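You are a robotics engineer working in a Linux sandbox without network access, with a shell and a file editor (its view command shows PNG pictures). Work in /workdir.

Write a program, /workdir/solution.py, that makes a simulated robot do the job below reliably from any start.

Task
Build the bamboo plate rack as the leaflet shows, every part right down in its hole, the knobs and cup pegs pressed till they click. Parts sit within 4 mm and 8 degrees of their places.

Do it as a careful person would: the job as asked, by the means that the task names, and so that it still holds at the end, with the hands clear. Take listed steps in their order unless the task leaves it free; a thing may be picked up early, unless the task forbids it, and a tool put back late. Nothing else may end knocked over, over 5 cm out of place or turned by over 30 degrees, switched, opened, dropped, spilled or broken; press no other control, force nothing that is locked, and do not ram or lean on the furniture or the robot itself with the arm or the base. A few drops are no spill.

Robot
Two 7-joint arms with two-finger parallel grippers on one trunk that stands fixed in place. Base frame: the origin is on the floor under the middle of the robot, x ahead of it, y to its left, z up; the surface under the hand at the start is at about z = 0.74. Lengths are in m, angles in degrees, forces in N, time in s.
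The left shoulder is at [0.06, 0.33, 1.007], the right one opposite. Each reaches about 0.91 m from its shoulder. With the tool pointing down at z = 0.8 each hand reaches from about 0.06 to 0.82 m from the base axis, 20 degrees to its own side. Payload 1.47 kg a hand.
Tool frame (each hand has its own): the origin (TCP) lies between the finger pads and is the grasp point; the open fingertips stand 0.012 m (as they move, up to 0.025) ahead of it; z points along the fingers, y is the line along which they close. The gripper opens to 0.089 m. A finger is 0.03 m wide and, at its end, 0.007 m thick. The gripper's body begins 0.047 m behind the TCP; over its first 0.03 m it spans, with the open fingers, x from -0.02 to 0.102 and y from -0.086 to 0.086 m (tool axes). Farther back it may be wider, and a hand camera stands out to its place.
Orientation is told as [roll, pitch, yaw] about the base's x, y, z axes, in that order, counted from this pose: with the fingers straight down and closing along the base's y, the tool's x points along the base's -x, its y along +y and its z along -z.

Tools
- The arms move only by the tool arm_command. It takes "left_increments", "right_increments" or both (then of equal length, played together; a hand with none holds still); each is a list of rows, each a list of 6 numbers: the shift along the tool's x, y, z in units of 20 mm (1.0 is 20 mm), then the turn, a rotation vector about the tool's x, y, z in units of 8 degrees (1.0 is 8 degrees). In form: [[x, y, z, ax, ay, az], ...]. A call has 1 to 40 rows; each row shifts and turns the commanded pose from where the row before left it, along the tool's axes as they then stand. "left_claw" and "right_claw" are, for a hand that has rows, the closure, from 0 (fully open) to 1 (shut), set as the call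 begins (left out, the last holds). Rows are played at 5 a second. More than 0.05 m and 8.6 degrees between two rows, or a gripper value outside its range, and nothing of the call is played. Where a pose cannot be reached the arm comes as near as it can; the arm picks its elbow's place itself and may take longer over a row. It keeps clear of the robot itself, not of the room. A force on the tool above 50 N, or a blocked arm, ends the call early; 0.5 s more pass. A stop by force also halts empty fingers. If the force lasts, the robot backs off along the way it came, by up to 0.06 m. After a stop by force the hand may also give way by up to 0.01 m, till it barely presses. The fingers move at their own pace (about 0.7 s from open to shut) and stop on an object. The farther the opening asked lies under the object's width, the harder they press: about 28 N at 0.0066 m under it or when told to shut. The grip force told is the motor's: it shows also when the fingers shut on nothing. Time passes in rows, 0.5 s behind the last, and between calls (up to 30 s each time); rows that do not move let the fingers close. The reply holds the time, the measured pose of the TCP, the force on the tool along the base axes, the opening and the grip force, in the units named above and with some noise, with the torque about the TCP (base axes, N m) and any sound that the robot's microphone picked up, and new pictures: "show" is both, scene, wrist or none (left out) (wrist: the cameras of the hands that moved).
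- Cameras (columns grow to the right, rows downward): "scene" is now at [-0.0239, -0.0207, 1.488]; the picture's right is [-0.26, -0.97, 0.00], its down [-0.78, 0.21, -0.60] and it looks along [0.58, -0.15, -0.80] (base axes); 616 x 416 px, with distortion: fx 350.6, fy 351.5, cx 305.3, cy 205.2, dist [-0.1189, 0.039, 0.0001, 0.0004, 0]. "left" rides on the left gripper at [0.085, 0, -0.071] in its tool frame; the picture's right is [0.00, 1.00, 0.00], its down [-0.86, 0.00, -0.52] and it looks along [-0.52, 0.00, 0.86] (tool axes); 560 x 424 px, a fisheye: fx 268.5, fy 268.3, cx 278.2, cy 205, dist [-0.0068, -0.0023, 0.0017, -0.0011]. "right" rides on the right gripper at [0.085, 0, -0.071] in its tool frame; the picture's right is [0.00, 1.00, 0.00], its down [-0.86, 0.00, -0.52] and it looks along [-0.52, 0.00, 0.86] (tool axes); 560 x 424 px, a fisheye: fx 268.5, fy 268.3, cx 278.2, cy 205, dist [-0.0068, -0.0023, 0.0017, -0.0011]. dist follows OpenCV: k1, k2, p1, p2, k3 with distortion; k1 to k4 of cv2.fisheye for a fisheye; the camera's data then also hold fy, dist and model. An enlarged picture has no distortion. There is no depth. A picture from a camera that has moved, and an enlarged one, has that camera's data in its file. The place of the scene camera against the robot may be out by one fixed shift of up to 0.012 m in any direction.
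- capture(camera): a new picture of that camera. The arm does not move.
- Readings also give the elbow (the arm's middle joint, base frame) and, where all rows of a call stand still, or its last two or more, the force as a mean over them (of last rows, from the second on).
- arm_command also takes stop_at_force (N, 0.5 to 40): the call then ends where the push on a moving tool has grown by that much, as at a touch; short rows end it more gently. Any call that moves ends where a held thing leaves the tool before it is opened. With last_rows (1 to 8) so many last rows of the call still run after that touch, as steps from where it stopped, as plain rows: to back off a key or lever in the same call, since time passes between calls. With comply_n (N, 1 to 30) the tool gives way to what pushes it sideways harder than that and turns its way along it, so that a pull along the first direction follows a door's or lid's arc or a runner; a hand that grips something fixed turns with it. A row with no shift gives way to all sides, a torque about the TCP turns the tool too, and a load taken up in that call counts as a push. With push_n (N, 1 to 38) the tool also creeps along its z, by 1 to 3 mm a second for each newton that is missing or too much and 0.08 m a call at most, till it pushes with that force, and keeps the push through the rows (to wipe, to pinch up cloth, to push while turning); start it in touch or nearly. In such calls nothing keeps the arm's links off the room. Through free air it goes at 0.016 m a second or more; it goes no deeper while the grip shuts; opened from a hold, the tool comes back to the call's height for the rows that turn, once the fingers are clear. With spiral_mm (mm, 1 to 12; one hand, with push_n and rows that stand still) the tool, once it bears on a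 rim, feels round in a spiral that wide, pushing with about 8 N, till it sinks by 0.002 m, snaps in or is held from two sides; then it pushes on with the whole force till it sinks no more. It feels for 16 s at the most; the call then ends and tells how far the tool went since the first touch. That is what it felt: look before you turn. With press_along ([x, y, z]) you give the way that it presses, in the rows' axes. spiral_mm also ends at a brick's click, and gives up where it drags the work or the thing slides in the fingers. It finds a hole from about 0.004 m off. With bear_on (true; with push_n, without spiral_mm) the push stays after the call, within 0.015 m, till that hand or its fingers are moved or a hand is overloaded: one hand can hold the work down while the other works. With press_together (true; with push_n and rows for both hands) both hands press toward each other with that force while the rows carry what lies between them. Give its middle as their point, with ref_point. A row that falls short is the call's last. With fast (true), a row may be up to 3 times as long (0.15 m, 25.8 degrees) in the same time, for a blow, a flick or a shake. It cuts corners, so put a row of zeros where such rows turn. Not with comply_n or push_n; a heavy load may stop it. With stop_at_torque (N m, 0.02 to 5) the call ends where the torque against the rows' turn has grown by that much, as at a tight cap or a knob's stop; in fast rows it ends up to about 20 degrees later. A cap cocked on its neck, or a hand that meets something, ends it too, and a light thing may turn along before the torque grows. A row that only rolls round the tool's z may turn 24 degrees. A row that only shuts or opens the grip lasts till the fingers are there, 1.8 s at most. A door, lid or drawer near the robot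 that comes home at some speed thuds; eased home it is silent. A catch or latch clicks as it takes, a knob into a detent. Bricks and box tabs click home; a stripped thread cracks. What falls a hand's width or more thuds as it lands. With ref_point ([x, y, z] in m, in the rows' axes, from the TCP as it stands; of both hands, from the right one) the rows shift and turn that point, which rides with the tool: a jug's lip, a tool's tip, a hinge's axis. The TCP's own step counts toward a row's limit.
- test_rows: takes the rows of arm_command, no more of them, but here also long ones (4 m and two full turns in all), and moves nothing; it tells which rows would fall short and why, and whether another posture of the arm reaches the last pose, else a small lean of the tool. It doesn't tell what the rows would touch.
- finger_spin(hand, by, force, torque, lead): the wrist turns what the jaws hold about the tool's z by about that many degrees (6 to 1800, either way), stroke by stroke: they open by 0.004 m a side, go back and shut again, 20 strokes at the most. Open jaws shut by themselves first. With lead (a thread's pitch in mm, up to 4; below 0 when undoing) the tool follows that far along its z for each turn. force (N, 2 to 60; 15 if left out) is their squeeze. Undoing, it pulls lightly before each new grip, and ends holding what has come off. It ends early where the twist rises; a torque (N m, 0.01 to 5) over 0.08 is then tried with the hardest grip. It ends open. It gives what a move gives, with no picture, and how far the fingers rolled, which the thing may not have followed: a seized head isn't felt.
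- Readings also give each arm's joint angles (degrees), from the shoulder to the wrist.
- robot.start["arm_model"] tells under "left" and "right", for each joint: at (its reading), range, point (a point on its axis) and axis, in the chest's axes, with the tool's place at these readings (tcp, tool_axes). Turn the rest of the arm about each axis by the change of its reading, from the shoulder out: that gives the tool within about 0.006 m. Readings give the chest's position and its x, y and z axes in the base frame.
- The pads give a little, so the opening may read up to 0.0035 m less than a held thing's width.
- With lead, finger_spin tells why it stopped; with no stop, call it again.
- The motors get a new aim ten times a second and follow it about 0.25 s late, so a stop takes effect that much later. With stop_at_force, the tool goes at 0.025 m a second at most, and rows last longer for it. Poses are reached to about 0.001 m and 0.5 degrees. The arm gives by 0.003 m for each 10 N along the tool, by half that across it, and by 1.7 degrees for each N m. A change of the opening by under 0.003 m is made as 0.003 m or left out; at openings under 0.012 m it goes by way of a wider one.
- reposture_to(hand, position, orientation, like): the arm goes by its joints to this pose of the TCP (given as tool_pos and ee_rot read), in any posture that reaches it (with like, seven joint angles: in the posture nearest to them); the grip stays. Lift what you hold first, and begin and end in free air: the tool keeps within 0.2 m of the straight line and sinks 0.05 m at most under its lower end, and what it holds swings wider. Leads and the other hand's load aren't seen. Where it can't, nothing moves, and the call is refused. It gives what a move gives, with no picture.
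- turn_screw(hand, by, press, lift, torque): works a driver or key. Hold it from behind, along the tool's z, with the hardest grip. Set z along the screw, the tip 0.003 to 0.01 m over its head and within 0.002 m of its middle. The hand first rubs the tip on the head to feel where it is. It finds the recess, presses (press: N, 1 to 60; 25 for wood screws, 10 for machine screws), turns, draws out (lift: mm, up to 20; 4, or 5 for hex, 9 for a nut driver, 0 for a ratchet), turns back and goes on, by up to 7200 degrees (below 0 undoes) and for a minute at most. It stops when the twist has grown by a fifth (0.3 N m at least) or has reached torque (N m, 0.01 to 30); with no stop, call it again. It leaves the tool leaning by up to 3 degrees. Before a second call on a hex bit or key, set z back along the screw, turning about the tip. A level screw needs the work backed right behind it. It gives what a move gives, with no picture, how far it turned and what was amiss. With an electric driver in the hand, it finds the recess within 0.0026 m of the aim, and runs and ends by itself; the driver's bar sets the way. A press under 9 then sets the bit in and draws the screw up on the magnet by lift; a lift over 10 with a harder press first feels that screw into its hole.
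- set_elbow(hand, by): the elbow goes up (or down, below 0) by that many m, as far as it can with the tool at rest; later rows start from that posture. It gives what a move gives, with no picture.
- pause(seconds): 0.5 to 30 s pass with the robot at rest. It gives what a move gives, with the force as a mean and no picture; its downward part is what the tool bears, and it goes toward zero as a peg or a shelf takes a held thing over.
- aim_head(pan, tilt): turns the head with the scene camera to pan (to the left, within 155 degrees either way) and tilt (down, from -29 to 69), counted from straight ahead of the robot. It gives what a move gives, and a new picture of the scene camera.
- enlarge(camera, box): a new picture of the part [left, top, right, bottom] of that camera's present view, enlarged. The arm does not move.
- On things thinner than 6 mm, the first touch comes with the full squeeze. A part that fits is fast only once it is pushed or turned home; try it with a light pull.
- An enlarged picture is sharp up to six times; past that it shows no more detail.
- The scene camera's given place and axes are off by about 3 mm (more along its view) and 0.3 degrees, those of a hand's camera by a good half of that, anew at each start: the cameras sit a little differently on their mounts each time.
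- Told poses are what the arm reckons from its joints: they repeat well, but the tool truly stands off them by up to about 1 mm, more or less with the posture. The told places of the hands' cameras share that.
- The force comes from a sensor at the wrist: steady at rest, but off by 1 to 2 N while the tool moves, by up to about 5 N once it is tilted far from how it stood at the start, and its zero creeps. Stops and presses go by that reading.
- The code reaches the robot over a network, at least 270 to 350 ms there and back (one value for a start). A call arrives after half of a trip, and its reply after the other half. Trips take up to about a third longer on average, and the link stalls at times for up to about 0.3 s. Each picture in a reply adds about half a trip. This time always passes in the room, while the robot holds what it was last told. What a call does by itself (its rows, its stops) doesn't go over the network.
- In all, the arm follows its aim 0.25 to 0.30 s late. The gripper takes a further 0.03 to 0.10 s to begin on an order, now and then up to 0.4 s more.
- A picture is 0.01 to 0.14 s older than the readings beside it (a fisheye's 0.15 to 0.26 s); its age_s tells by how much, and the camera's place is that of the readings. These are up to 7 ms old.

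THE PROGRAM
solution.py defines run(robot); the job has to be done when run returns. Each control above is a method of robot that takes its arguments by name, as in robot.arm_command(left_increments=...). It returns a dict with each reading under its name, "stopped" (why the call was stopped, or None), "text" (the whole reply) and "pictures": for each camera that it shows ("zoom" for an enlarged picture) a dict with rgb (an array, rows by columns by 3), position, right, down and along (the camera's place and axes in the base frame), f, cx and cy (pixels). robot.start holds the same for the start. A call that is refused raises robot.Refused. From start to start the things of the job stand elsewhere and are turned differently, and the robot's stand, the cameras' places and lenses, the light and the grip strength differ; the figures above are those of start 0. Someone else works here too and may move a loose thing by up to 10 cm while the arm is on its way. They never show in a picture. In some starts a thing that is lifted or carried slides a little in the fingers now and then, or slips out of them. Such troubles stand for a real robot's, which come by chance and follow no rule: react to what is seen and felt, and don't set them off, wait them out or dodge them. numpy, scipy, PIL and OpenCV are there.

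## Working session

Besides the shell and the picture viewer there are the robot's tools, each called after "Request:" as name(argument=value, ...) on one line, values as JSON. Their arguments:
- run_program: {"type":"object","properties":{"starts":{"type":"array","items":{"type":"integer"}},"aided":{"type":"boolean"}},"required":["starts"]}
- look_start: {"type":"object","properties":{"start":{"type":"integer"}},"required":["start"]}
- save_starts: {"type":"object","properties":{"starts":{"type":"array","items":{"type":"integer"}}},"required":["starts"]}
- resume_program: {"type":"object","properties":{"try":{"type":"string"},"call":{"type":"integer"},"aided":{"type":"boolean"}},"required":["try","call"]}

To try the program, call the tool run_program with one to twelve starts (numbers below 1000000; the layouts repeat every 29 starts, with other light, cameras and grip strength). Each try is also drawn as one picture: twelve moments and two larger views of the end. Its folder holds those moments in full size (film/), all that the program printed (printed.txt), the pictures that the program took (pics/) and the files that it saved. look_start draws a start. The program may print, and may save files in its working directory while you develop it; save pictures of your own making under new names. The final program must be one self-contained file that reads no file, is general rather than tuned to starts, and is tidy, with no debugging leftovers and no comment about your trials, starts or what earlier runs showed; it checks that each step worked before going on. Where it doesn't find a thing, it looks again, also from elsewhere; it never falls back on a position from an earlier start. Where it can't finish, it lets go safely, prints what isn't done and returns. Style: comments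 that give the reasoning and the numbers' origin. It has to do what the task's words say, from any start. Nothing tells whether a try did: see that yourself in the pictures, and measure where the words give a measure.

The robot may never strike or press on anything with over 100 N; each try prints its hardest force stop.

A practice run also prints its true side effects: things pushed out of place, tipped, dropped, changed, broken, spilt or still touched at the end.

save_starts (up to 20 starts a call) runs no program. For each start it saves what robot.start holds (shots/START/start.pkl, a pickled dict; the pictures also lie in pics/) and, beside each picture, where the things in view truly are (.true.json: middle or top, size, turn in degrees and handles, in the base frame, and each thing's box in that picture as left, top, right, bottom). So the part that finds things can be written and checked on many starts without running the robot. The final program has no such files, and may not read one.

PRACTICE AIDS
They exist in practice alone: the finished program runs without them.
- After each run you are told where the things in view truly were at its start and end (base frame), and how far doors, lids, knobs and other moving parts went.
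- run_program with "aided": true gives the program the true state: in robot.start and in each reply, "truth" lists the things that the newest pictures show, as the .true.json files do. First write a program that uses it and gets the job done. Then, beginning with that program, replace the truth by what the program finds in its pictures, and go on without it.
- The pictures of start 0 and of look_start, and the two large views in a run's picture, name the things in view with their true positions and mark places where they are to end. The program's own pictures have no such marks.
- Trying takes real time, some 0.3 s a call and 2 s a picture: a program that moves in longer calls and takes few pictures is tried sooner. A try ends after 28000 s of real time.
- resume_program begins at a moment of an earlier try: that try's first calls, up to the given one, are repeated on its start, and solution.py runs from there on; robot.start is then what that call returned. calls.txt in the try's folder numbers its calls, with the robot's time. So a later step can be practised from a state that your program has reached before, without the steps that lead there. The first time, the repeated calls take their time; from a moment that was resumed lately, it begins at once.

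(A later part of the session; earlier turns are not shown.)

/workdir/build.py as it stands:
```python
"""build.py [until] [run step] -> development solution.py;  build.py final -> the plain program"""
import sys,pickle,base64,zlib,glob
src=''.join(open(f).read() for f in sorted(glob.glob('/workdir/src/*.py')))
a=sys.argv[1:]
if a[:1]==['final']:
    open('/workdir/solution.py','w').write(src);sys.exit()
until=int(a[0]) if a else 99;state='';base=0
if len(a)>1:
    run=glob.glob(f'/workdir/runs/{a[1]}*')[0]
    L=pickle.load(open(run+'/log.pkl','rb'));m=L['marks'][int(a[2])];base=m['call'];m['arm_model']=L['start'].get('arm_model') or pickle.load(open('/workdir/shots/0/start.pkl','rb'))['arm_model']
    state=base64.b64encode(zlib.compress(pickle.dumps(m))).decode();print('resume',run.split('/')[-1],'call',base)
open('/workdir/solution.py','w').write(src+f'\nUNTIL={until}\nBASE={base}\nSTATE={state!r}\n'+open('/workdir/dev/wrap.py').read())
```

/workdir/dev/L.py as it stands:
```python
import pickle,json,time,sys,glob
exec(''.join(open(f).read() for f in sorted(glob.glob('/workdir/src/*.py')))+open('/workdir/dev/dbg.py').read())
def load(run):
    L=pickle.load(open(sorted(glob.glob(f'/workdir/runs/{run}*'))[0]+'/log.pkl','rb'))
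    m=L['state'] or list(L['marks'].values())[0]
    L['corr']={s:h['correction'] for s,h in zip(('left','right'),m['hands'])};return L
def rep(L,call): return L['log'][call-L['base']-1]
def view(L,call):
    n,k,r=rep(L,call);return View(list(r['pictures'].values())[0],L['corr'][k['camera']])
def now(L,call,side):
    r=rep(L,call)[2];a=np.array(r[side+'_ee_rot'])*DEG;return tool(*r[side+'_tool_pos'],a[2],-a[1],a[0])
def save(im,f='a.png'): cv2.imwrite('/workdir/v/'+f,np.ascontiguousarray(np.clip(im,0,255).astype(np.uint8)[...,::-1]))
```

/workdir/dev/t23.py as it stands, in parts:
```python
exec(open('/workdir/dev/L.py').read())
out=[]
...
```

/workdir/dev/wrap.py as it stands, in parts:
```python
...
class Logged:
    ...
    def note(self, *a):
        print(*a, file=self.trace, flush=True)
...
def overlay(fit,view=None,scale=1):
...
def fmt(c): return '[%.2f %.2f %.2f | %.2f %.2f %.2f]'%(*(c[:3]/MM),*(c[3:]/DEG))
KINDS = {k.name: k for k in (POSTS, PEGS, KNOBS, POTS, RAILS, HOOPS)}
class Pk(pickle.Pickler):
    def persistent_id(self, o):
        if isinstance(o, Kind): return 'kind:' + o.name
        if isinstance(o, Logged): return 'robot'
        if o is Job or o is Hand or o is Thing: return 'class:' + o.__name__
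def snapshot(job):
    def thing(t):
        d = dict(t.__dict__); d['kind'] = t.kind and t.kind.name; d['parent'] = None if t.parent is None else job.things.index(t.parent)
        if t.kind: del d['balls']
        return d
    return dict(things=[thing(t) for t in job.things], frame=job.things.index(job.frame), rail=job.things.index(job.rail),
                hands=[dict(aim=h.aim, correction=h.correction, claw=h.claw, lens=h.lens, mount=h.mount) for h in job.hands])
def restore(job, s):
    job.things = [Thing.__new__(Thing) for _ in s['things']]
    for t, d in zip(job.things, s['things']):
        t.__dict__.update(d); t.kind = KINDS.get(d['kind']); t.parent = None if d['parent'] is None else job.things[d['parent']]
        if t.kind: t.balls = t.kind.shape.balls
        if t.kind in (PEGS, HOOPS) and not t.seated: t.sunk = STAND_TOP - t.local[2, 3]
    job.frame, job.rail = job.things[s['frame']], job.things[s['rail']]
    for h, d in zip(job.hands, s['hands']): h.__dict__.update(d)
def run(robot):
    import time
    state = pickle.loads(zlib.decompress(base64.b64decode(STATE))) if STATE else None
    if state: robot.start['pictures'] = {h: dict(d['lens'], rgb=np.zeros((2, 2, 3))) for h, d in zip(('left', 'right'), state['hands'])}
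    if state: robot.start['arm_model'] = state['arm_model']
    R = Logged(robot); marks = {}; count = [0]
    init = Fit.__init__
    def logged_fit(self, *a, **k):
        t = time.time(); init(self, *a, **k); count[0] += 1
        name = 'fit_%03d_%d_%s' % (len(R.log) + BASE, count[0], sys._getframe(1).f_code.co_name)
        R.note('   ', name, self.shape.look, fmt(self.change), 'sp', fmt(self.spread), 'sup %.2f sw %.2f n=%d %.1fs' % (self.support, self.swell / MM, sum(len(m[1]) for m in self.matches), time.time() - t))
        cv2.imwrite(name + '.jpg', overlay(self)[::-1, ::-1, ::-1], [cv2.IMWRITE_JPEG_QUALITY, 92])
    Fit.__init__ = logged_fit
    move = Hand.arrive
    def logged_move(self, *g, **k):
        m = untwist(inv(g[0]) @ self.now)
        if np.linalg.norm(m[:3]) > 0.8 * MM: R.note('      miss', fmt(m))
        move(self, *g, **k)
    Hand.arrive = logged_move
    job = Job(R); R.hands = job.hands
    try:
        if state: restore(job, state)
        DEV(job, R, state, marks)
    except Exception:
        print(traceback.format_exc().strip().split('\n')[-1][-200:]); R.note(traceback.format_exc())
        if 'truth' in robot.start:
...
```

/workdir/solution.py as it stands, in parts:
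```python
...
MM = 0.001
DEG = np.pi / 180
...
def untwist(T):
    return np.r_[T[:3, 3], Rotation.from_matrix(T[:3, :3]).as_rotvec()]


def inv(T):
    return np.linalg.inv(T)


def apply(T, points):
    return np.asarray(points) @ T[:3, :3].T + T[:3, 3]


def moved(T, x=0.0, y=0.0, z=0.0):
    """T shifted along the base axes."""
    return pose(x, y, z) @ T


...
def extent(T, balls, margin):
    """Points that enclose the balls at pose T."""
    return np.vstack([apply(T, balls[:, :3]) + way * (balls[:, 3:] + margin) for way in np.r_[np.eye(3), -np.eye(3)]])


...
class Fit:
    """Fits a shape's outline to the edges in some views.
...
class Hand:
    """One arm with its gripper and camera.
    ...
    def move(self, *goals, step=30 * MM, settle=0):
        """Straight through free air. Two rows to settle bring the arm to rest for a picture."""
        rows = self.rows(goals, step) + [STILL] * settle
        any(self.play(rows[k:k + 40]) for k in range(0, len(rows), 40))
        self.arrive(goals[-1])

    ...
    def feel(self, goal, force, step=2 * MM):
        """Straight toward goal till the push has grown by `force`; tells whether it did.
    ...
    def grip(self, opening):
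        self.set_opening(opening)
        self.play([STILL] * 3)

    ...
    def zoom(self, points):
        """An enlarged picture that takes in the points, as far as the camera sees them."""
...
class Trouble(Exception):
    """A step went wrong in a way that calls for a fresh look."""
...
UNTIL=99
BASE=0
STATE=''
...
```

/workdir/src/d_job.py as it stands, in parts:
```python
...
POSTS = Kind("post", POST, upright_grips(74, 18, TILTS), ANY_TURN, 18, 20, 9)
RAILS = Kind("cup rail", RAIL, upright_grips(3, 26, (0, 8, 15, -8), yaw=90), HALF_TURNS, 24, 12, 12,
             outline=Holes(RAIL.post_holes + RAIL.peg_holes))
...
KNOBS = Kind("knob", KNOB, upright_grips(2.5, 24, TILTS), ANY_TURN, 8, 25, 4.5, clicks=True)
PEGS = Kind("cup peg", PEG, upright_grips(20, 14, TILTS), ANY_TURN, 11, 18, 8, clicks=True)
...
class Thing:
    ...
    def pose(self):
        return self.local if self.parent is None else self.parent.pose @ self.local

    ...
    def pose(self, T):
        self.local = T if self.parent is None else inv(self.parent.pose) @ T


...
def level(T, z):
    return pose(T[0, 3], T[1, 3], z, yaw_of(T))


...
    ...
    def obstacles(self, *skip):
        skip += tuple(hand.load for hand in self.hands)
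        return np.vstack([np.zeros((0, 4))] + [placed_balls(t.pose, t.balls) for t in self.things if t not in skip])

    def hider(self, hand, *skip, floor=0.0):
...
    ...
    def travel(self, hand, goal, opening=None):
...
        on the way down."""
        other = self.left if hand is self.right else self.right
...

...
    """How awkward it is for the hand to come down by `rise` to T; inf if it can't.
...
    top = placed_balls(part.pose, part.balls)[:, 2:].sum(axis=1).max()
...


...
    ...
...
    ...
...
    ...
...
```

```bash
HOOPS = Kind("hoop", HOOP, [Grip(tool(z=HOOP.bar, tilt=t * DEG, roll=r * DEG) @ pose(z=-15 * MM), 8 * MM, 0)
                            for r in (-20, -12, 12, 20) for t in (0, 10, -10)], HALF_TURNS, 16, 15, 8)
# In a tight corner the pot is pinched by its wall: flat pads span 10 mm of that curve.
POTS = Kind("pot", POT, upright_grips(55, 50, (0, 10, 20))
            + [g for y in (20, -20) for g in upright_grips(64, 10, (0, 12), y=y, cost=2)], ANY_TURN, 16, 25, 8, spread=42)


class Thing:
    """Something on the bench. It may sit on another thing, and then moves with that.

    finder(views, region) gives its (score, pose); a score under `sure` calls for another look.
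    """

    def __init__(self, name, balls, finder=None, sure=0.0):
        self.name, self.balls, self.finder, self.sure = name, balls, finder, sure
        self.parent = self.local = self.kind = None
        self.sunk = 0.0                   # how deep it stands in a hole
        self.seated = False

    @property
    def pose(self):
        return self.local if self.parent is None else self.parent.pose @ self.local

    @pose.setter
    def pose(self, T):
        self.local = T if self.parent is None else inv(self.parent.pose) @ T


class Part(Thing):
    def __init__(self, kind, finder=None, sure=0.0):
        super().__init__(kind.name, kind.shape.balls, finder, sure)
        self.kind = kind

    def stand_in(self, parent, local, sunk):
        self.parent, self.local, self.sunk = parent, local, sunk
        return self


def level(T, z):
    return pose(T[0, 3], T[1, 3], z, yaw_of(T))


# ----------------------------------------------------------------------------
# The bench: where things are, and how the hands get about between them
# ----------------------------------------------------------------------------

BENCH = ((0.2, 0.85), (-0.7, 0.55))       # the part of the bench that the arms reach
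LOOKOUT = 1.08                            # height of the TCP for wide looks: over the leaflet
# Each hand's wide looks (x, y), for the first search and for a second from elsewhere.
LOOKOUTS = {"left": [[(0.38, 0.36), (0.42, 0.1)], [(0.46, 0.26), (0.34, 0.04)]],
            "right": [[(0.36, -0.46), (0.42, -0.22)], [(0.46, -0.38), (0.34, -0.08)]]}


class Bench:
    def __init__(self, robot):
        self.left, self.right = self.hands = Hand(robot, "left"), Hand(robot, "right")
        # Each `sure` lies midway between the thing's score and that of anything else on the bench.
        self.frame = Thing("frame", FRAME_BALLS, find_frame, 0.55)
        self.leaflet = Thing("leaflet", np.vstack([LEAFLET_BALLS, WALL_BALLS]), self.find_leaflet, 0.3)
        self.rail = Part(RAILS, find_rail, 0.6)
        self.things = []

    def find_leaflet(self, views, _):
        """It stands close behind the frame."""
        return find_leaflet(views, self.frame.pose[:2, 3:] + [[0.09, 0.3], [-0.25, 0.15]])

    def add_knob(self, views):
        def finder(views, region):
            return find_knob(views, region, [t.pose for t in self.things if t.kind is KNOBS and t is not knob])

        knob = Part(KNOBS, finder, 0.33)
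        self.add(knob, views)

    def add_stand(self, name, balls, items, sure, views):
        def finder(views, region):
            return find_stand(views, region, [(p.kind.shape, p.local) for p in parts if p.parent is stand])

        stand = Thing(name, balls, finder, sure)
        parts = [Part(kind).stand_in(stand, spot, STAND_TOP - spot[2, 3]) for kind, spot in items]
        self.add(stand, views)
        self.things += parts

    def add(self, thing, views):
        score, thing.pose = thing.finder(views, BENCH)
        if score < thing.sure:
            self.find_again(thing, near=False)
        self.things.append(thing)

    def survey(self):
        for hand in self.hands:
            hand.swing(self.rest(hand), hand.arm.posture(self.rest(hand)))
        left, right = [self.wide_views(hand, LOOKOUTS[hand.side][0]) for hand in self.hands]
        for thing in (self.frame, self.leaflet, self.rail):
            self.add(thing, left[1:] + right[1:])
        self.add_stand("hoop stand", HOOP_STAND_BALLS, [(HOOPS, s) for s in HOOP_SPOTS], 0.3, left)
        self.add_stand("peg stand", PEG_STAND_BALLS,
                       [(POSTS, s) for s in POST_SPOTS] + [(PEGS, s) for s in PEG_SPOTS], 0.4, right)
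        self.add_knob(left + right)
        self.add_knob(left + right)
        self.add(Part(POTS, find_pot, 0.5), left + right)

    def find_again(self, thing, near=True):
        """Looks within 13 cm of the thing's place (it may be moved by 10), then over the whole
        bench from elsewhere, and last from close by at the likeliest place."""
        for closely in [True] * near + [False, True]:
            if closely:
                spot = thing.pose[:2, 3]
                hand = min(self.hands, key=lambda h: np.linalg.norm(spot - h.arm.shoulder[:2]))
                views, region = self.wide_views(hand, self.spots_over(hand, spot)), spot[:, None] + [-0.13, 0.13]
            else:
                views, region = [v for h in self.hands for v in self.wide_views(h, LOOKOUTS[h.side][1])], BENCH
            score, thing.pose = thing.finder(views, region)
            if score >= thing.sure:
                return
        raise Trouble(f"the {thing.name} can't be found")

    def spots_over(self, hand, spot):
        """Two lookouts 12 cm apart near the spot, well within reach and before the leaflet."""
        away = spot - hand.arm.shoulder[:2]
        middle = hand.arm.shoulder[:2] + unit(away) * np.clip(np.linalg.norm(away) - 0.04, 0.3, 0.52)
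        limit = self.leaflet.pose[0, 3] - 0.05 if self.leaflet in self.things else 0.46
        return [np.minimum(middle + unit(away)[::-1] * [s, -s], [limit, 1]) for s in (0.06, -0.06)]

    def wide_views(self, hand, spots):
        views = []
        for x, y in spots:
            self.travel(hand, self.facing(hand, x, y, LOOKOUT), None if hand.load else WIDE_OPEN)
            views.append(hand.look())
        return views

    def calibrate(self, hand):
        """A camera sits up to 3 mm off its told place, and the holes have 0.5 mm of play. So the
        frame's holes are seen from three sides, and one pose of the frame and one correction
        of the camera are fitted to all three pictures."""
        holes, matches = Holes(frame_holes()), []
        away = self.frame.pose[:2, 3] - hand.arm.shoulder[:2]
        spot = hand.arm.shoulder[:2] + unit(away) * min(np.linalg.norm(away) - 0.04, 0.6)
        for wind, z in ((30, 0.97), (120, 0.97), (210, 1.0)):
            self.travel(hand, self.facing(hand, *spot, z, wind * DEG), WIDE_OPEN)
            view = hand.zoom(apply(self.frame.pose, holes.points))
            view.hidden = self.hider(hand, self.frame)
            fit = Fit([view], holes, self.frame.pose, (5 * MM, 5 * MM, 3 * MM, 0.5 * DEG, 0.5 * DEG, 3 * DEG),
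                      {0: 12 * MM, 1: 12 * MM, 5: 3 * DEG})
            found = level(fit.pose, FRAME_TOP)
            if fit.support < 0.6 or (matches and np.linalg.norm((found - self.frame.pose)[:2, 3]) > 8 * MM):
                raise Trouble("the frame isn't where it was", self.frame)
            matches += fit.matches
            self.frame.pose = found

        def errors(x):
            frame, residuals = self.frame.pose @ pose(x[0], x[1], 0, x[2]), []
            for (view, points, pixels, across), slip in zip(matches, x[9:].reshape(-1, 6)):
                seen = view.project(apply(frame, points), view.told @ twist(x[3:9]) @ twist(slip))
                residuals.append(((seen - pixels) * across).sum(axis=1) / 0.6)
            # The mount errs by about 2 mm and 0.2 degrees, the arm by 0.3 mm from pose to pose.
            prior = [2 * MM] * 3 + [0.2 * DEG] * 3 + ([0.3 * MM] * 3 + [0.04 * DEG] * 3) * len(matches)
            return np.concatenate(residuals + [x[3:] / prior])

        x = least_squares(errors, np.zeros(9 + 6 * len(matches)), x_scale=MM).x
        hand.correction = twist(x[3:9])
        self.frame.pose = self.frame.pose @ pose(x[0], x[1], 0, x[2])

    def obstacles(self, *skip):
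        skip += tuple(hand.load for hand in self.hands)
        return np.vstack([np.zeros((0, 4))] + [placed_balls(t.pose, t.balls) for t in self.things if t not in skip])

    def hider(self, hand, *skip, floor=0.0):
        """What the hand's camera can't see: behind the fingers, behind other things, under `floor`."""
        balls, to_tool = self.obstacles(*skip), inv(hand.now)
        if hand.load is not None and hand.load not in skip:
            balls = np.vstack([balls, placed_balls(hand.now @ hand.held, hand.load.balls)])
        boxes = hand_boxes(hand.opening)[:10] + np.array([[-MM], [MM]])

        def hidden(eye, points):
            ends = np.vstack([points, eye])
            near = balls[box_gaps(np.array([[ends.min(axis=0), ends.max(axis=0)]]), balls[:, :3]) < balls[:, 3]]
            rays, centres = unit(points - eye), near[:, :3] - eye
            ahead = np.minimum(rays @ centres.T, np.linalg.norm(points - eye, axis=1)[:, None])
            behind_ball = ((centres ** 2).sum(axis=1) + ahead * (ahead - 2 * rays @ centres.T) < near[:, 3] ** 2)
            start = apply(to_tool, eye)
            share = (boxes - start) / (apply(to_tool, points) - start + 1e-9)[:, None, None]
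            enter, leave = share.min(axis=2).max(axis=2), share.max(axis=2).min(axis=2)
            return behind_ball.any(axis=1) | ((enter < leave) & (enter < 1)).any(axis=1) | (points[:, 2] < floor)

        return hidden

    def facing(self, hand, x, y, z, wind=30 * DEG):
        """Fingers down, the camera toward the shoulder but `wind` short of the last joint's stop."""
        return tool(x, y, z, np.arctan2(y - hand.arm.shoulder[1], x - hand.arm.shoulder[0]) + hand.sign * wind)

    def rest(self, hand):
        return self.facing(hand, 0.36, 0.44 * hand.sign, LOOKOUT)

    def route(self, hand, goal, opening):
        """The lowest clear way up, across and down, drawn back from the leaflet if need be, as a
        list of (pose, joints) from the top of the way up to the top of the way down; or None."""
        balls, arm = self.obstacles(), hand.arm
        load = None if hand.load is None else placed_balls(hand.held, hand.load.balls[::2])
        # The arm model is good to 6 mm in the middle of a swing and exact at its ends.
        best_gap, best = 0.5 * MM, None
        for height in span(min(hand.aim[2, 3], goal[2, 3]), 1.16, 20 * MM):
            a, b = [moved(T, z=max(height - T[2, 3], 0)) for T in (hand.aim, goal)]
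            first, last = arm.posture(a, hand.joints), arm.posture(b)
            if first is None or last is None:
                continue
            end_gap = min(clearance(T, opening, balls, load) for T in (a, b))
            for back in (0, 0.06, 0.12):
                if end_gap <= best_gap:
                    break
                stops = [(a, first), (b, last)]
                if back:
                    via = moved(arm.forward((first + last) / 2)[0], x=-back)
                    stops.insert(1, (via, arm.posture(via)))
                    if stops[1][1] is None:
                        continue
                way = [T for (_, p), (_, q) in zip(stops, stops[1:]) for T in arm.sweep(p, q)]
                gap = min(clearance(T, opening, balls, load) - min(k, len(way) - 1 - k, 4) * (1.5 * MM + back / 200)
                          for k, T in enumerate(way))
                if gap > best_gap:
                    best_gap, best = gap, stops
                if gap >= 15 * MM:
                    return stops
        return best

    def travel(self, hand, goal, opening=None):
        """To a pose in free air, with the other hand at rest; empty fingers are set to `opening`
        on the way down."""
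        other = self.left if hand is self.right else self.right
        if np.linalg.norm((other.aim - self.rest(other))[:3, 3]) > 0.02:
            self.go(other, self.rest(other))
        self.go(hand, goal, opening)

    def go(self, hand, goal, opening=None):
        turn = np.linalg.norm(untwist(goal @ inv(hand.aim))[3:])
        if np.linalg.norm((goal - hand.aim)[:2, 3]) > 15 * MM or turn > 10 * DEG:
            stops = self.route(hand, goal, max(hand.opening, opening or 0))
            if stops is None:
                raise Trouble(f"the {hand.side} hand has no clear way")
            if stops[0][0][2, 3] > hand.aim[2, 3] + MM:
                hand.move(stops[0][0])
            for stop in stops[1:]:
                hand.swing(*stop)
        if opening is not None:
            hand.set_opening(opening)
        hand.land(goal)


def strain(hand, T, rise, opening, balls):
    """How awkward it is for the hand to come down by `rise` to T; inf if it can't.

    It counts gaps under 15 mm, an arm near its full stretch, joints within 25 degrees of their
    stops, the tool's lean, and a little for winding up the wrist.
    """
    gap = min(clearance(moved(T, z=z), opening, balls) for z in (0, 20 * MM, 45 * MM))
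    if gap < MM or lowest(T, opening) < TABLE + 1.5 * MM:
        return np.inf
    low = hand.arm.posture(T)
    high = None if low is None else hand.arm.posture(moved(T, z=rise + 20 * MM), low)
    if high is None or abs(high[6] - low[6]) > np.pi:
        return np.inf
    slack = min(hand.arm.slack(low), hand.arm.slack(high))
    if slack < 6 * DEG:
        return np.inf
    return (4 * max(1 - gap / (15 * MM), 0) ** 2 + max((hand.arm.stretch(high) - 0.61) / 0.025, 0) ** 2
            + 2 * max(1 - slack / (25 * DEG), 0) ** 2 + (lean_of(T @ inv(tool())) / (30 * DEG)) ** 2
            + 0.2 * (1 - abs(low[6]) / np.pi) ** 2)


def rise_over(part, T, opening):
    """How far over the pose T the hand waits, so that the fingertips clear the part by 12 mm."""
    top = placed_balls(part.pose, part.balls)[:, 2:].sum(axis=1).max()
    return max(top + 12 * MM - lowest(T, opening), 30 * MM)


# ----------------------------------------------------------------------------
# The job
# ----------------------------------------------------------------------------

# kind: of the part; parent: what it goes on; local: its pose there
Seat = namedtuple("Seat", "kind parent local")
Plan = namedtuple("Plan", "cost hand part grip turn")


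class Job(Bench):
    def seats(self):
        """In the leaflet's order. The hoops go from right to left, so that the left hand never
        reaches over one."""
        return ([Seat(POSTS, self.frame, pose(*s, -POSTS.depth)) for s in POST_SEATS]
                + [Seat(RAILS, self.frame, pose(POST_SEATS[0][0], 0, POST_SHOULDER - POSTS.depth))]
                + [Seat(KNOBS, self.rail, pose(*h[:3])) for h in RAIL.post_holes]
                + [Seat(PEGS, self.rail, pose(h[0], h[1], h[2] - PEGS.depth)) for h in RAIL.peg_holes]
                + [Seat(HOOPS, self.frame, pose(*s, -HOOPS.depth)) for s in HOOP_SEATS[::-1]]
                + [Seat(POTS, self.frame, pose(*POT_SEAT, -POTS.depth))])

    def persist(self, action, *arguments):
        """Tries an action up to five times, each time after seeing to what went wrong."""
        for remaining in reversed(range(5)):
            try:
                return action(*arguments)
            except Trouble as trouble:
                if not remaining:
                    raise
                print(f"Trying again: {trouble}.")
                thing = trouble.thing
                if thing is not None:
                    self.find_again(thing.parent or thing)

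    def fill(self, seat):
        hand = next((h for h in self.hands if h.load), None) or self.take(self.choose(seat))
        self.put(hand, seat)

    # ---- taking a part ----

    def seat_strains(self, hand, seat, grip_pose, width, balls):
        """The strain of putting a part in, for each of its turns."""
        kind, T = seat.kind, seat.parent.pose @ seat.local
        return [strain(hand, T @ turn @ grip_pose, kind.depth + kind.hover, width + 10 * MM, balls)
                for turn in kind.turns]

    def plans(self, part, seat):
        at_part, at_seat = self.obstacles(part), self.obstacles(part, seat.parent)
        for hand in self.hands:
            crossing = np.clip(-5 * hand.sign * part.pose[1, 3], -0.5, 1)      # each arm keeps to its side
            for grip in part.kind.grips:
                opening, goals = grip.width + PLAY, [part.pose @ turn @ grip.pose for turn in part.kind.turns]
                takes = [strain(hand, T, rise_over(part, T, opening), opening, at_part) for T in goals]
                if min(takes) < np.inf:
                    rest = min(self.seat_strains(hand, seat, grip.pose, grip.width, at_seat)) + crossing + grip.cost
                    yield from (Plan(take + rest, hand, part, grip, turn) for take, turn in zip(takes, part.kind.turns))

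    def choose(self, seat):
        """The easiest plan to which the way is clear. Of like parts the two nearest come first,
        so that the camera needn't look past the others."""
        parts = sorted((t for t in self.things if t.kind is seat.kind and not t.seated), key=lambda t: t.pose[0, 3])
        for some in (parts[:2], parts[2:]):
            plans = sorted((p for part in some for p in self.plans(part, seat) if p.cost < np.inf), key=lambda p: p.cost)
            for plan in plans[:12]:
                T, opening = plan.part.pose @ plan.turn @ plan.grip.pose, plan.grip.width + PLAY
                if self.route(plan.hand, moved(T, z=rise_over(plan.part, T, opening)), max(plan.hand.opening, opening)):
                    return plan
        raise Trouble(f"no hand reaches both a {seat.kind.name} and its seat", parts[0])

    def sight(self, hand, part):
        """Measures a part, as it stands on the bench or in its stand, in an enlarged picture."""
        reach, has_front = 12 * MM, len(part.kind.turns) == 2
        view = hand.zoom(extent(part.pose, part.balls, reach))
        view.hidden = self.hider(hand, part, part.parent, floor=part.pose[2, 3] + part.sunk - 0.5 * MM)
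        fit = Fit([view], part.kind.outline, part.pose,
                  (5 * MM, 5 * MM, 0.3 * MM, 0.15 * DEG, 0.15 * DEG, 4 * DEG * has_front),
                  {0: reach, 1: reach, **({5: 5 * DEG} if has_front else {})})
        if fit.support < 0.5:
            raise Trouble(f"the {part.name} isn't where it was", part)
        if part.parent is not None:       # the stand is where its parts are
            part.parent.pose = level(fit.pose @ inv(part.local), TABLE)
        part.pose = fit.pose

    def take(self, plan):
        _, hand, part, grip, turn = plan
        goal, opening = part.pose @ turn @ grip.pose, grip.width + PLAY
        rise = rise_over(part, goal, opening)
        self.travel(hand, moved(goal, z=rise), opening)
        self.sight(hand, part)
        goal = part.pose @ turn @ grip.pose
        hand.move(moved(goal, z=rise - 8 * MM), step=10 * MM)
        if hand.feel(goal, 5, step=5 * MM):
            hand.move(moved(goal, z=rise), step=10 * MM)
            raise Trouble(f"the fingers met something on their way to the {part.name}", part)
        before, hand.width = hand.now, grip.width
        hand.grip(0)
        if not hand.holds():
            hand.grip(opening)
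            hand.move(moved(goal, z=rise), step=10 * MM)
            raise Trouble(f"the fingers missed the {part.name}", part)
        # The pads centre the part between them; along them it stays where it stood.
        offset = (inv(before) @ goal)[:3, 3] * [1, 0, 1]
        hand.load, hand.held, hand.source = part, pose(*offset) @ inv(grip.pose), part.pose @ turn
        hand.move(moved(hand.aim, z=part.sunk + 15 * MM), step=6 * MM)
        return hand

    # ---- putting it in ----

    def fit_in_hand(self, hand, views, floor=0.0):
        """Measures how the part sits between the fingers.

        It may have slid along them by some millimetres, and a hoop may have rolled about its
        bar, so fits are begun all along that way. One of them takes the place of the plain fit
        only if it lies on clearly sharper edges; the newest picture counts most.
        """
        kind, T = hand.load.kind, views[-1].told @ inv(hand.mount)
        views = [view.as_from(views[-1], self.hider(hand, hand.load, floor=floor)) for view in views]
        axes, roll = T @ pose(z=15 * MM), {3: 4 * DEG} if kind is HOOPS else {}
        sigma = (0.7 * MM, 0.3 * MM, 2 * MM, (2 if roll else 0.4) * DEG, 2 * DEG, 0.3 * DEG)
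        fits = [Fit(views, kind.outline, T @ hand.held, [0.3 * MM] * 3 + [0.3 * DEG] * 3, axes=axes)]
        fits += [Fit(views, kind.outline, T @ pose(z=slide) @ hand.held, sigma,
                     {0: 3 * MM, 2: 1.5 * MM, 4: 5 * DEG, **roll}, axes) for slide in span(-9 * MM, 9 * MM, 3 * MM)]
        best = max(fits, key=lambda fit: 0.015 * (fit is fits[0])
                   + np.average([fit.contrast(view) for view in views], weights=range(1, len(views) + 1)))
        hand.held = inv(T) @ best.pose

    def aim_at_seat(self, hand, seat, turn):
        """Looks from two heights at the part in the hand and at the holes round its seat."""
        kind, parent, local = seat
        holes = Holes(frame_holes() + [(*POT_SEAT, 0, 26 * MM)]) if parent is self.frame else RAILS.outline
        if kind is RAILS:                 # the rail hides the back bar, so go by the hoops' holes
            area = np.array([[0.01, 0.08, 0], [0.01, -0.08, 0], [-0.07, 0, 0]])
        else:
            area = np.vstack([ring(*local[:2, 3], local[2, 3] + kind.depth, 0.03, 8),
                              holes.points[np.linalg.norm(holes.points[:, :2] - local[:2, 3], axis=1) < 0.075]])
        area, views = apply(parent.pose, area), []
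        for height in (25 * MM, 0):
            self.travel(hand, moved(parent.pose @ local @ turn @ inv(hand.held), z=kind.depth + kind.hover + height))
            views.append(hand.zoom(np.vstack([area, extent(hand.now @ hand.held, hand.load.balls, 6 * MM)])))
            views[-1].hidden = self.hider(hand, parent, self.frame)
        self.fit_in_hand(hand, views)
        fit = Fit(views, holes, level(parent.pose, parent.pose[2, 3]),
                  (3 * MM, 3 * MM, 0.4 * MM, 0.1 * DEG, 0.1 * DEG, 0.5 * DEG),
                  {0: 7 * MM, 1: 7 * MM}, axes=pose(*area.mean(axis=0)))
        if fit.support < 0.5:
            raise Trouble("the rack isn't where it was", self.frame)
        parent.pose = fit.pose

    def put(self, hand, seat):
        part, kind = hand.load, seat.kind
        strains = self.seat_strains(hand, seat, inv(hand.held), hand.width, self.obstacles(seat.parent))
        turn = kind.turns[np.argmin(strains)]

        def goal(height=0.0):
            return moved(seat.parent.pose @ seat.local @ turn @ inv(hand.held), z=height)

        def gap():
            return hand.now[2, 3] - goal()[2, 3]

        for attempt in range(3):
            self.aim_at_seat(hand, seat, turn)
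            hand.clicked = False
            hand.move(goal(kind.depth + 8 * MM), step=6 * MM, settle=1)
            hand.feel(goal(-16 * MM), 9)
            # A spiral may tip a tall part in the fingers, so that gets a second look first.
            if gap() > (3 * MM if kind is HOOPS else kind.catch) and (attempt or kind is HOOPS):
                hand.spiral((3 + attempt) * MM)
            if kind is PEGS and gap() < kind.catch:
                hand.press(goal(), 20, lambda: hand.clicked or gap() < -1.5 * MM)
            if kind.clicks and not hand.clicked:      # it may have slid up the fingers instead
                view = hand.zoom(extent(hand.now @ hand.held, part.balls, 6 * MM))
                self.fit_in_hand(hand, [view], floor=seat.parent.pose[2, 3] + RAIL.height - MM)
            if hand.clicked and kind.clicks or gap() < kind.catch:
                break
            hand.move(moved(hand.aim, z=kind.depth + kind.hover - gap()), step=4 * MM)
        else:
            raise Trouble(f"the {kind.name} doesn't go in")
        felt_home = hand.clicked if kind.clicks else abs(gap()) < 2 * MM
        part.stand_in(seat.parent, seat.local @ turn, kind.depth)
        part.seated, hand.load, opening = True, None, hand.width + 10 * MM
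        hand.grip(opening)
        hand.move(goal(rise_over(part, goal(), opening)), step=12 * MM, settle=3)
        seen = self.check(hand, part)
        if not (felt_home and seen.support > 0.5):
            self.push_home(hand, part, seen.pose if seen.support > 0.5 else part.pose)

    def check(self, hand, part):
        """Fits a part in its seat in a new picture. Its play lets it lean by up to 4 degrees."""
        kind, view = part.kind, hand.zoom(extent(part.pose, part.balls, 6 * MM))
        rim = part.pose @ pose(z=0 if kind in (RAILS, KNOBS) else kind.depth)
        view.hidden = self.hider(hand, part, part.parent, self.frame, floor=rim[2, 3] - 0.5 * MM)
        leans = {POSTS: (3, 4), HOOPS: (3,), PEGS: (3, 4)}.get(kind, ())
        return Fit([view], kind.outline, part.pose, (MM, MM, MM, 2 * DEG, 2 * DEG, 0.3 * DEG),
                   {k: 4 * DEG for k in leans} or {0: 2 * MM, 1: 2 * MM}, axes=rim)

    def push_home(self, hand, part, seen):
        """Presses a part down with the fingertips, and feels or hears whether it is then home.

        The pads alone hold only about 14 N along a part, and a knob's snap takes more.
        """
        kind, balls, clicked = part.kind, self.obstacles(part, part.parent), hand.clicked
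        top = part.pose @ pose(z=kind.shape.height)
        top[:2, 3] = (seen @ pose(z=kind.shape.height))[:2, 3]

        def cost(h, T):                   # changing hands takes time, and brings the other arm's errors
            extra = 0.3 * np.linalg.norm(untwist(T @ inv(h.aim))[3:]) if h is hand else 2.5
            return strain(h, moved(T, z=MM), kind.depth + 20 * MM, kind.spread, balls) + extra

        options = [(h, top @ turn @ push) for h in self.hands for push in kind.pushes for turn in kind.turns]
        hand, goal = min(options, key=lambda option: cost(*option))
        above = moved(goal, z=kind.depth + 8 * MM)
        self.travel(hand, moved(above, z=12 * MM), kind.spread)
        hand.grip(kind.spread)
        hand.clicked = clicked
        if hand.feel(moved(goal, z=-10 * MM), 4):
            hand.press(goal, 35 if kind.clicks else 12, lambda: kind.clicks and hand.clicked)
        height = hand.now[2, 3] - goal[2, 3]
        hand.move(above, step=6 * MM)
        # The fingertips give, so a part that is home reads 1 to 3 mm low.
        if not (hand.clicked if kind.clicks else -6 * MM < height < 2 * MM):
            raise Trouble(f"the {kind.name} isn't right down")

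    # ---- the end ----

    def put_back(self, hand):
        """Sets a held part down where it was taken from, or else right below."""
        part = hand.load
        try:
            self.travel(hand, moved(hand.source @ inv(hand.held), z=part.sunk + 15 * MM))
        except Trouble:
            pass
        hand.feel(moved(hand.aim, z=TABLE - 5 * MM - (hand.aim @ hand.held)[2, 3]), 5)
        part.pose, hand.load = hand.aim @ hand.held, None
        hand.grip(hand.width + 10 * MM)
        hand.move(moved(hand.aim, z=rise_over(part, hand.aim, hand.opening)), step=12 * MM)

    def clear_hands(self):
        for hand in self.hands:
            if hand.load is not None:
                self.put_back(hand)
        for hand in self.hands:
            self.go(hand, self.rest(hand))


def run(robot):
    job, done = Job(robot), 0
    seats = job.seats()
    try:
        job.survey()
        for hand in (job.right, job.left):
            job.persist(job.calibrate, hand)
        for seat in seats:
            job.persist(job.fill, seat)
            done += 1
    except (Trouble, robot.Refused) as trouble:
        print(f"Stopped: {trouble}.")
    try:
        job.clear_hands()
    except (Trouble, robot.Refused) as trouble:
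        print(f"The hands aren't clear: {trouble}.")
    if done < len(seats):
        print("Not fitted:", ", ".join(seat.kind.name for seat in seats[done:]))
    else:
        print("The rack is built.")
P
sed -i 's/^PEG = Turned/POST_SHOULDER = 110 * MM     # the rail rests here\nPEG = Turned/' src/a_geometry.py; grep -n "POST_SHOULDER" src/*.py
```

```text
src/a_geometry.py:190:POST_SHOULDER = 110 * MM     # the rail rests here
src/d_job.py:336:                + [Seat(RAILS, self.frame, pose(POST_SEATS[0][0], 0, POST_SHOULDER - POSTS.depth))]
```

```bash
cd /workdir && python3 - <<'P'
def sub(f,a,b,n=1):
    s=open(f).read();assert s.count(a)>=1,(f,a);open(f,'w').write(s.replace(a,b,n))
D='src/d_job.py'
sub(D,'''        self.parent = self.local = self.kind = None
        self.sunk = 0.0                   # how deep it stands in a hole
        self.seated = False
''','''        self.parent = self.local = self.kind = None
''')
sub(D,'''        self.kind = kind

    def stand_in''','''        self.kind = kind
        self.sunk = 0.0                   # how deep it stands in a hole
        self.seat = None                  # the seat that it was put in
        self.astray = False               # whether it was put in badly, and has to be taken again

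    def stand_in''')
sub(D,'''        for closely in [True] * near + [False, True]:
''','''        if thing.finder is None:
            raise Trouble(f"the {thing.name} has fallen")
        for closely in [True] * near + [False, True]:
''')
sub(D,'''        hand = next((h for h in self.hands if h.load), None) or self.take(self.choose(seat))
        self.put(hand, seat)
''','''        """Goes on from wherever an earlier attempt at this seat ended."""
        part = next((t for t in self.things if t.kind and t.seat is seat), None)
        if part is None:
            hand = next((h for h in self.hands if h.load), None) or self.take(self.choose(seat))
            part = hand.load
            felt_home = self.put(hand, seat)
            if self.stands(hand, part) and felt_home:
                return
        self.push_home(part)
''')
sub(D,'''        parts = sorted((t for t in self.things if t.kind is seat.kind and not t.seated), key=lambda t: t.pose[0, 3])
''','''        parts = [t for t in self.things if t.kind is seat.kind and t.seat is None]
        parts = [t for t in parts if t.astray] or sorted(parts, key=lambda t: t.pose[0, 3])
''')
sub(D,'''    def put(self, hand, seat):
''','''    def put(self, hand, seat):
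        """Feels the held part into its seat and lets go; tells whether it was felt to be home."""
''')
s=open(D).read()
a=s.index("        part.stand_in(seat.parent, seat.local @ turn, kind.depth)");b=s.index("    # ---- the end ----")
s=s[:a]+'''        part.stand_in(seat.parent, seat.local @ turn, kind.depth)
        part.seat, hand.load, opening = seat, None, hand.width + 10 * MM
        hand.grip(opening)
        hand.move(goal(rise_over(part, goal(), opening)), step=12 * MM, settle=3)
        return felt_home

    def stands(self, hand, part):
        """Whether a new picture shows the part in its seat. Its play lets it lean by up to 4 degrees."""
        kind, view = part.kind, hand.zoom(extent(part.pose, part.balls, 6 * MM))
        rim = part.pose @ pose(z=0 if kind in (RAILS, KNOBS) else kind.depth)
        view.hidden = self.hider(hand, part, part.parent, self.frame, floor=rim[2, 3] - 0.5 * MM)
        leans = {POSTS: (3, 4), HOOPS: (3,), PEGS: (3, 4)}.get(kind, ())
        fit = Fit([view], kind.outline, part.pose, (MM, MM, MM, 2 * DEG, 2 * DEG, 0.3 * DEG),
                  {k: 4 * DEG for k in leans} or {0: 2 * MM, 1: 2 * MM}, axes=rim)
        if fit.support > 0.5 and kind is not RAILS:
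            part.pose = fit.pose
        return fit.support > 0.5

    def push_home(self, part):
        """Presses a part down with the fingertips, and hears or feels whether it is then home.

        The pads alone hold only about 14 N along a part, and a knob's snap takes more.
        """
        kind, balls = part.kind, self.obstacles(part, part.parent)
        seated = part.parent.pose @ part.seat.local
        top = level(part.pose @ pose(z=kind.shape.height), seated[2, 3] + kind.shape.height)

        def cost(hand, T):                # the hand that is there already has just measured the part
            way = untwist(inv(hand.aim) @ T)
            return (strain(hand, moved(T, z=MM), kind.depth + 20 * MM, kind.spread, balls)
                    + 6 * np.linalg.norm(way[:3]) + 0.3 * np.linalg.norm(way[3:]))

        hand, goal = min(((h, top @ turn @ push) for h in self.hands for push in kind.pushes for turn in kind.turns),
                         key=lambda option: cost(*option))
        above = moved(goal, z=kind.depth + 8 * MM)
        self.travel(hand, moved(above, z=12 * MM), kind.spread)
        hand.grip(kind.spread)
        hand.clicked = False
        if hand.feel(moved(goal, z=-10 * MM), 4):
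            hand.press(goal, 35 if kind.clicks else 12, lambda: kind.clicks and hand.clicked)
        height = hand.now[2, 3] - goal[2, 3]
        hand.move(above, step=6 * MM)
        # The fingertips give, so a part that is home reads up to 3 mm low.
        if not (kind.clicks and hand.clicked or -6 * MM < height < 2 * MM):
            part.stand_in(None, moved(level(part.pose, seated[2, 3]), z=max(height, 0)), max(kind.depth - height, 0))
            part.seat, part.astray = None, True
            raise Trouble(f"the {kind.name} isn't right down")

'''+s[b:]
open(D,'w').write(s)
# wrapper
W='dev/wrap.py';s=open(W).read()
a=s.index("class Pk(");
s=s[:a]+'''def snapshot(job):
    def thing(t):
        d = {k: v for k, v in t.__dict__.items() if k not in ('balls', 'finder')}
        d['kind'] = t.kind and t.kind.name; d['parent'] = None if t.parent is None else job.things.index(t.parent)
        if t.kind: d['seat'] = next((i for i, s in enumerate(job.SEATS) if s is t.seat), None)
        return d
    return dict(things=[thing(t) for t in job.things], hands=[dict(aim=h.aim, correction=h.correction, claw=h.claw, lens=h.lens, mount=h.mount) for h in job.hands])
def restore(job, s):
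    job.add = lambda thing, views: job.things.append(thing); job.wide_views = lambda *a: []
    for h in job.hands: h.swing = lambda *a: None
    job.survey(); del job.add, job.wide_views
    for h in job.hands: del h.swing
    for t, d in zip(job.things, s['things']):
        t.local = d['local']; t.parent = None if d['parent'] is None else job.things[d['parent']]
        if t.kind:
            t.sunk = d['sunk']; t.seat = job.SEATS[d['seat']] if d.get('seat') is not None else (job.SEATS[0]._replace() if d.get('seated') else None)
    for h, d in zip(job.hands, s['hands']): h.__dict__.update(d)
plain_run = run
def run(robot):
    import time
    global Job
    state = pickle.loads(zlib.decompress(base64.b64decode(STATE))) if STATE else None
    if state: robot.start['pictures'] = {h: dict(d['lens'], rgb=np.zeros((2, 2, 3))) for h, d in zip(('left', 'right'), state['hands'])}
    if state: robot.start['arm_model'] = state['arm_model']
    R = Logged(robot); marks = {}; count = [0]; stats = []
    init = Fit.__init__
    def show(self, who, t=0):
        count[0] += 1; name = 'fit_%03d_%d_%s' % (len(R.log) + BASE, count[0], who)
        R.note('   ', name, self.shape.look, fmt(self.change), 'sup %.2f sw %.2f n=%d' % (self.support, self.swell / MM, sum(len(m[1]) for m in self.matches)))
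        cv2.imwrite(name + '.jpg', overlay(self)[::-1, ::-1, ::-1], [cv2.IMWRITE_JPEG_QUALITY, 88])
    recent = []
    def logged_fit(self, *a, **k):
        init(self, *a, **k); f = sys._getframe(1); who = f.f_code.co_name
        if who.startswith('<'): who = f.f_back.f_code.co_name
        if who == 'fit_in_hand': recent.append(self)
        else: show(self, who)
        if who == 'stands' and self.support < 0.55: print('  stands %.2f' % self.support)
    Fit.__init__ = logged_fit
    arrive, spiral, press = Hand.arrive, Hand.spiral, Hand.press
    def logged_arrive(self, g):
        m = untwist(inv(g) @ self.now)
        if np.linalg.norm(m[:3]) > 1.2 * MM: R.note('      miss', fmt(m))
        arrive(self, g)
    def logged_spiral(self, w):
        z, t = self.now[2, 3], self.reply['time_s']; spiral(self, w)
        stats.append('sp%s%.0f/%.0fs' % (self.load.name[-4:] if self.load else '', (z - self.now[2, 3]) / MM, self.reply['time_s'] - t))
    Hand.arrive, Hand.spiral = logged_arrive, logged_spiral
    Plain = Job
    class Dev(Plain):
        def __init__(self, robot):
            Plain.__init__(self, robot); R.hands = self.hands; self.SEATS = Plain.seats(self)
        def seats(self): return self.SEATS
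        def survey(self):
            if state and not hasattr(self, 'restoring'):
                self.restoring = True; restore(self, state)
            else: Plain.survey(self)
        def fit_in_hand(self, hand, views, floor=0.0):
            old = hand.held; del recent[:]; Plain.fit_in_hand(self, hand, views, floor)
            T = views[-1].told @ inv(hand.mount); k = int(np.argmin([np.abs(f.pose - T @ hand.held).max() for f in recent]))
            show(recent[k], 'hand%d' % k); mid = [0, 0, hand.load.kind.shape.height / 2]
            d = (apply(hand.held, mid) - apply(old, mid)) / MM; R.note('      held change', np.round(d, 1), 'plain sup %.2f' % recent[0].support)
            if np.abs(d).max() > 2.5: stats.append('slid%s%s' % (hand.load.name[-4:], str(np.round(d).astype(int).tolist()).replace(' ', '')))
        def aim_at_seat(self, hand, seat, turn):
            if getattr(self, 'last', None) is seat: stats.append('again' + seat.kind.name[-4:])
            self.last = seat; Plain.aim_at_seat(self, hand, seat, turn)
        def push_home(self, part):
            if part.kind is not KNOBS: stats.append('push' + part.name[-4:])
            Plain.push_home(self, part)
        def find_again(self, thing, near=True):
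            old = thing.pose; Plain.find_again(self, thing, near); print('  found', thing.name, np.round((thing.pose - old)[:2, 3] / MM))
        def persist(self, action, *a):
            if action.__name__ == 'calibrate':
                if not state:
                    Plain.persist(self, action, *a); R.note('correction', a[0].side, fmt(untwist(a[0].correction)))
                return
            k = next(i for i, s in enumerate(self.SEATS) if s is a[0])
            if state and k < state['step']: return
            marks[k] = dict(snapshot(self), call=len(R.log) + BASE, step=k)
            if k >= UNTIL: return
            R.note('==== step', k, a[0].kind.name, 'call', len(R.log) + BASE)
            Plain.persist(self, action, *a)
    Job = Dev; tinit = Trouble.__init__
    def logged_trouble(self, *a):
        tinit(self, *a); R.note('!!!! TROUBLE', a[0])
        if 'truth' in robot.start: R.capture(camera='scene')
    Trouble.__init__ = logged_trouble
    try:
        plain_run(R)
    except Exception:
        print(traceback.format_exc().strip().split('\\n')[-1][-200:]); R.note(traceback.format_exc())
    finally:
        print(' '.join(stats), 't=%.0f' % R.log[-1][2]['time_s'])
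        Fit.__init__, Hand.arrive, Hand.spiral, Job, Trouble.__init__ = init, arrive, spiral, Plain, tinit
        for n, k, r in R.log:
            for p in r.get('pictures', {}).values(): p['rgb'] = cv2.imencode('.jpg', np.asarray(p['rgb'], np.uint8), [cv2.IMWRITE_JPEG_QUALITY, 96])[1]
        pickle.dump(dict(start=robot.start, log=R.log, held=R.held, marks=marks, base=BASE, state=state, jpg=True), open('log.pkl', 'wb'))
'''
open(W,'w').write(s)
sub('dev/L.py',"    m=L['state']","""    if L.get('jpg'):
        for n,k,r in L['log']:
            for p in r.get('pictures',{}).values(): p['rgb']=cv2.imdecode(p['rgb'],1)
    m=L['state']""")
sub('dev/L.py',"sorted(glob.glob(f'/workdir/runs/{run}*'))[0]","(glob.glob(f'/workdir/runs/{run}') or sorted(glob.glob(f'/workdir/runs/{run}*')))[0]")
sub('build.py',"glob.glob(f'/workdir/runs/{a[1]}*')[0]","sorted(glob.glob(f'/workdir/runs/{a[1]}*'))[0]")
P
df -h /workdir | tail -1; du -sh runs; python3 build.py 99 017_start12 16 && python3 -m pyflakes solution.py 2>&1 | head; python3 -c "import solution"
```

```text
/dev/vda        252G  4.2G   78G   6% /
2.5G	runs
resume 017_start12 call 413
python3.13: No module named pyflakes
```

Request:
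resume_program(try="017_start12", call=413, aided=true)

```text
start 12: the program ran to its end; ended at 841 s after 40 calls; force stops 0; side effects: none; picture: runs/018_start12/film.png
truly, at the start (base frame, m): plate rack frame middle [0.502, -0.093, 0.758], turned -86.0 degrees; plate hoop middle [0.364, 0.17, 0.791], turned -3.0 degrees; plate hoop middle [0.404, 0.169, 0.791], turned -3.0 degrees; plate hoop middle [0.444, 0.167, 0.791], turned -3.0 degrees; plate hoop middle [0.484, 0.165, 0.791], turned -3.0 degrees; plate hoop middle [0.524, 0.163, 0.791], turned -3.0 degrees; plate hoop middle [0.564, 0.162, 0.791], turned -3.0 degrees; plate hoop middle [0.604, 0.16, 0.791], turned -3.0 degrees; cup rail middle [0.295, -0.159, 0.748], turned -85.0 degrees; rack post middle [0.545, -0.382, 0.813], turned -76.0 degrees; rack post middle [0.56, -0.44, 0.813], turned -76.0 degrees; spoon pot middle [0.699, -0.462, 0.782], turned -77.0 degrees; post knob middle [0.416, -0.312, 0.751], turned 31.0 degrees; post knob middle [0.361, -0.457, 0.751], turned -31.0 degrees; cup peg middle [0.487, -0.397, 0.787], turned -76.0 degrees; cup peg middle [0.502, -0.455, 0.787], turned -76.0 degrees
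truly, at the end (base frame, m): plate rack frame middle [0.502, -0.093, 0.758], turned -86.0 degrees; plate hoop middle [0.477, -0.165, 0.807], turned -86.0 degrees; plate hoop middle [0.475, -0.129, 0.807], turned -86.0 degrees; plate hoop middle [0.472, -0.093, 0.807], turned -86.0 degrees; plate hoop middle [0.469, -0.057, 0.807], turned -86.0 degrees; plate hoop middle [0.466, -0.021, 0.807], turned -86.0 degrees; plate hoop middle [0.461, 0.051, 0.807], turned 94.0 degrees; plate hoop middle [0.464, 0.015, 0.807], turned 94.0 degrees; cup rail middle [0.573, -0.088, 0.876], turned -86.0 degrees; rack post middle [0.584, -0.237, 0.825], turned -132.0 degrees; rack post middle [0.562, 0.062, 0.825], turned -27.0 degrees; spoon pot middle [0.699, -0.462, 0.782], turned -77.0 degrees; post knob middle [0.562, 0.062, 0.895], turned -11.0 degrees; post knob middle [0.584, -0.237, 0.895], turned 3.0 degrees; cup peg middle [0.581, -0.18, 0.911], turned -46.0 degrees; cup peg middle [0.576, -0.119, 0.911], turned 18.0 degrees
Trying again: the pot isn't where it was.
  found pot [ 48. -14.]
Trying again: no hand reaches both a pot and its seat.
  found pot [0. 0.]
Trying again: no hand reaches both a pot and its seat.
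  found pot [0. 0.]
Trying again: no hand reaches both a pot and its seat.
  found pot [-2.  0.]
Stopped: no hand reaches both a pot and its seat.
Not fitted: pot
 t=841
```

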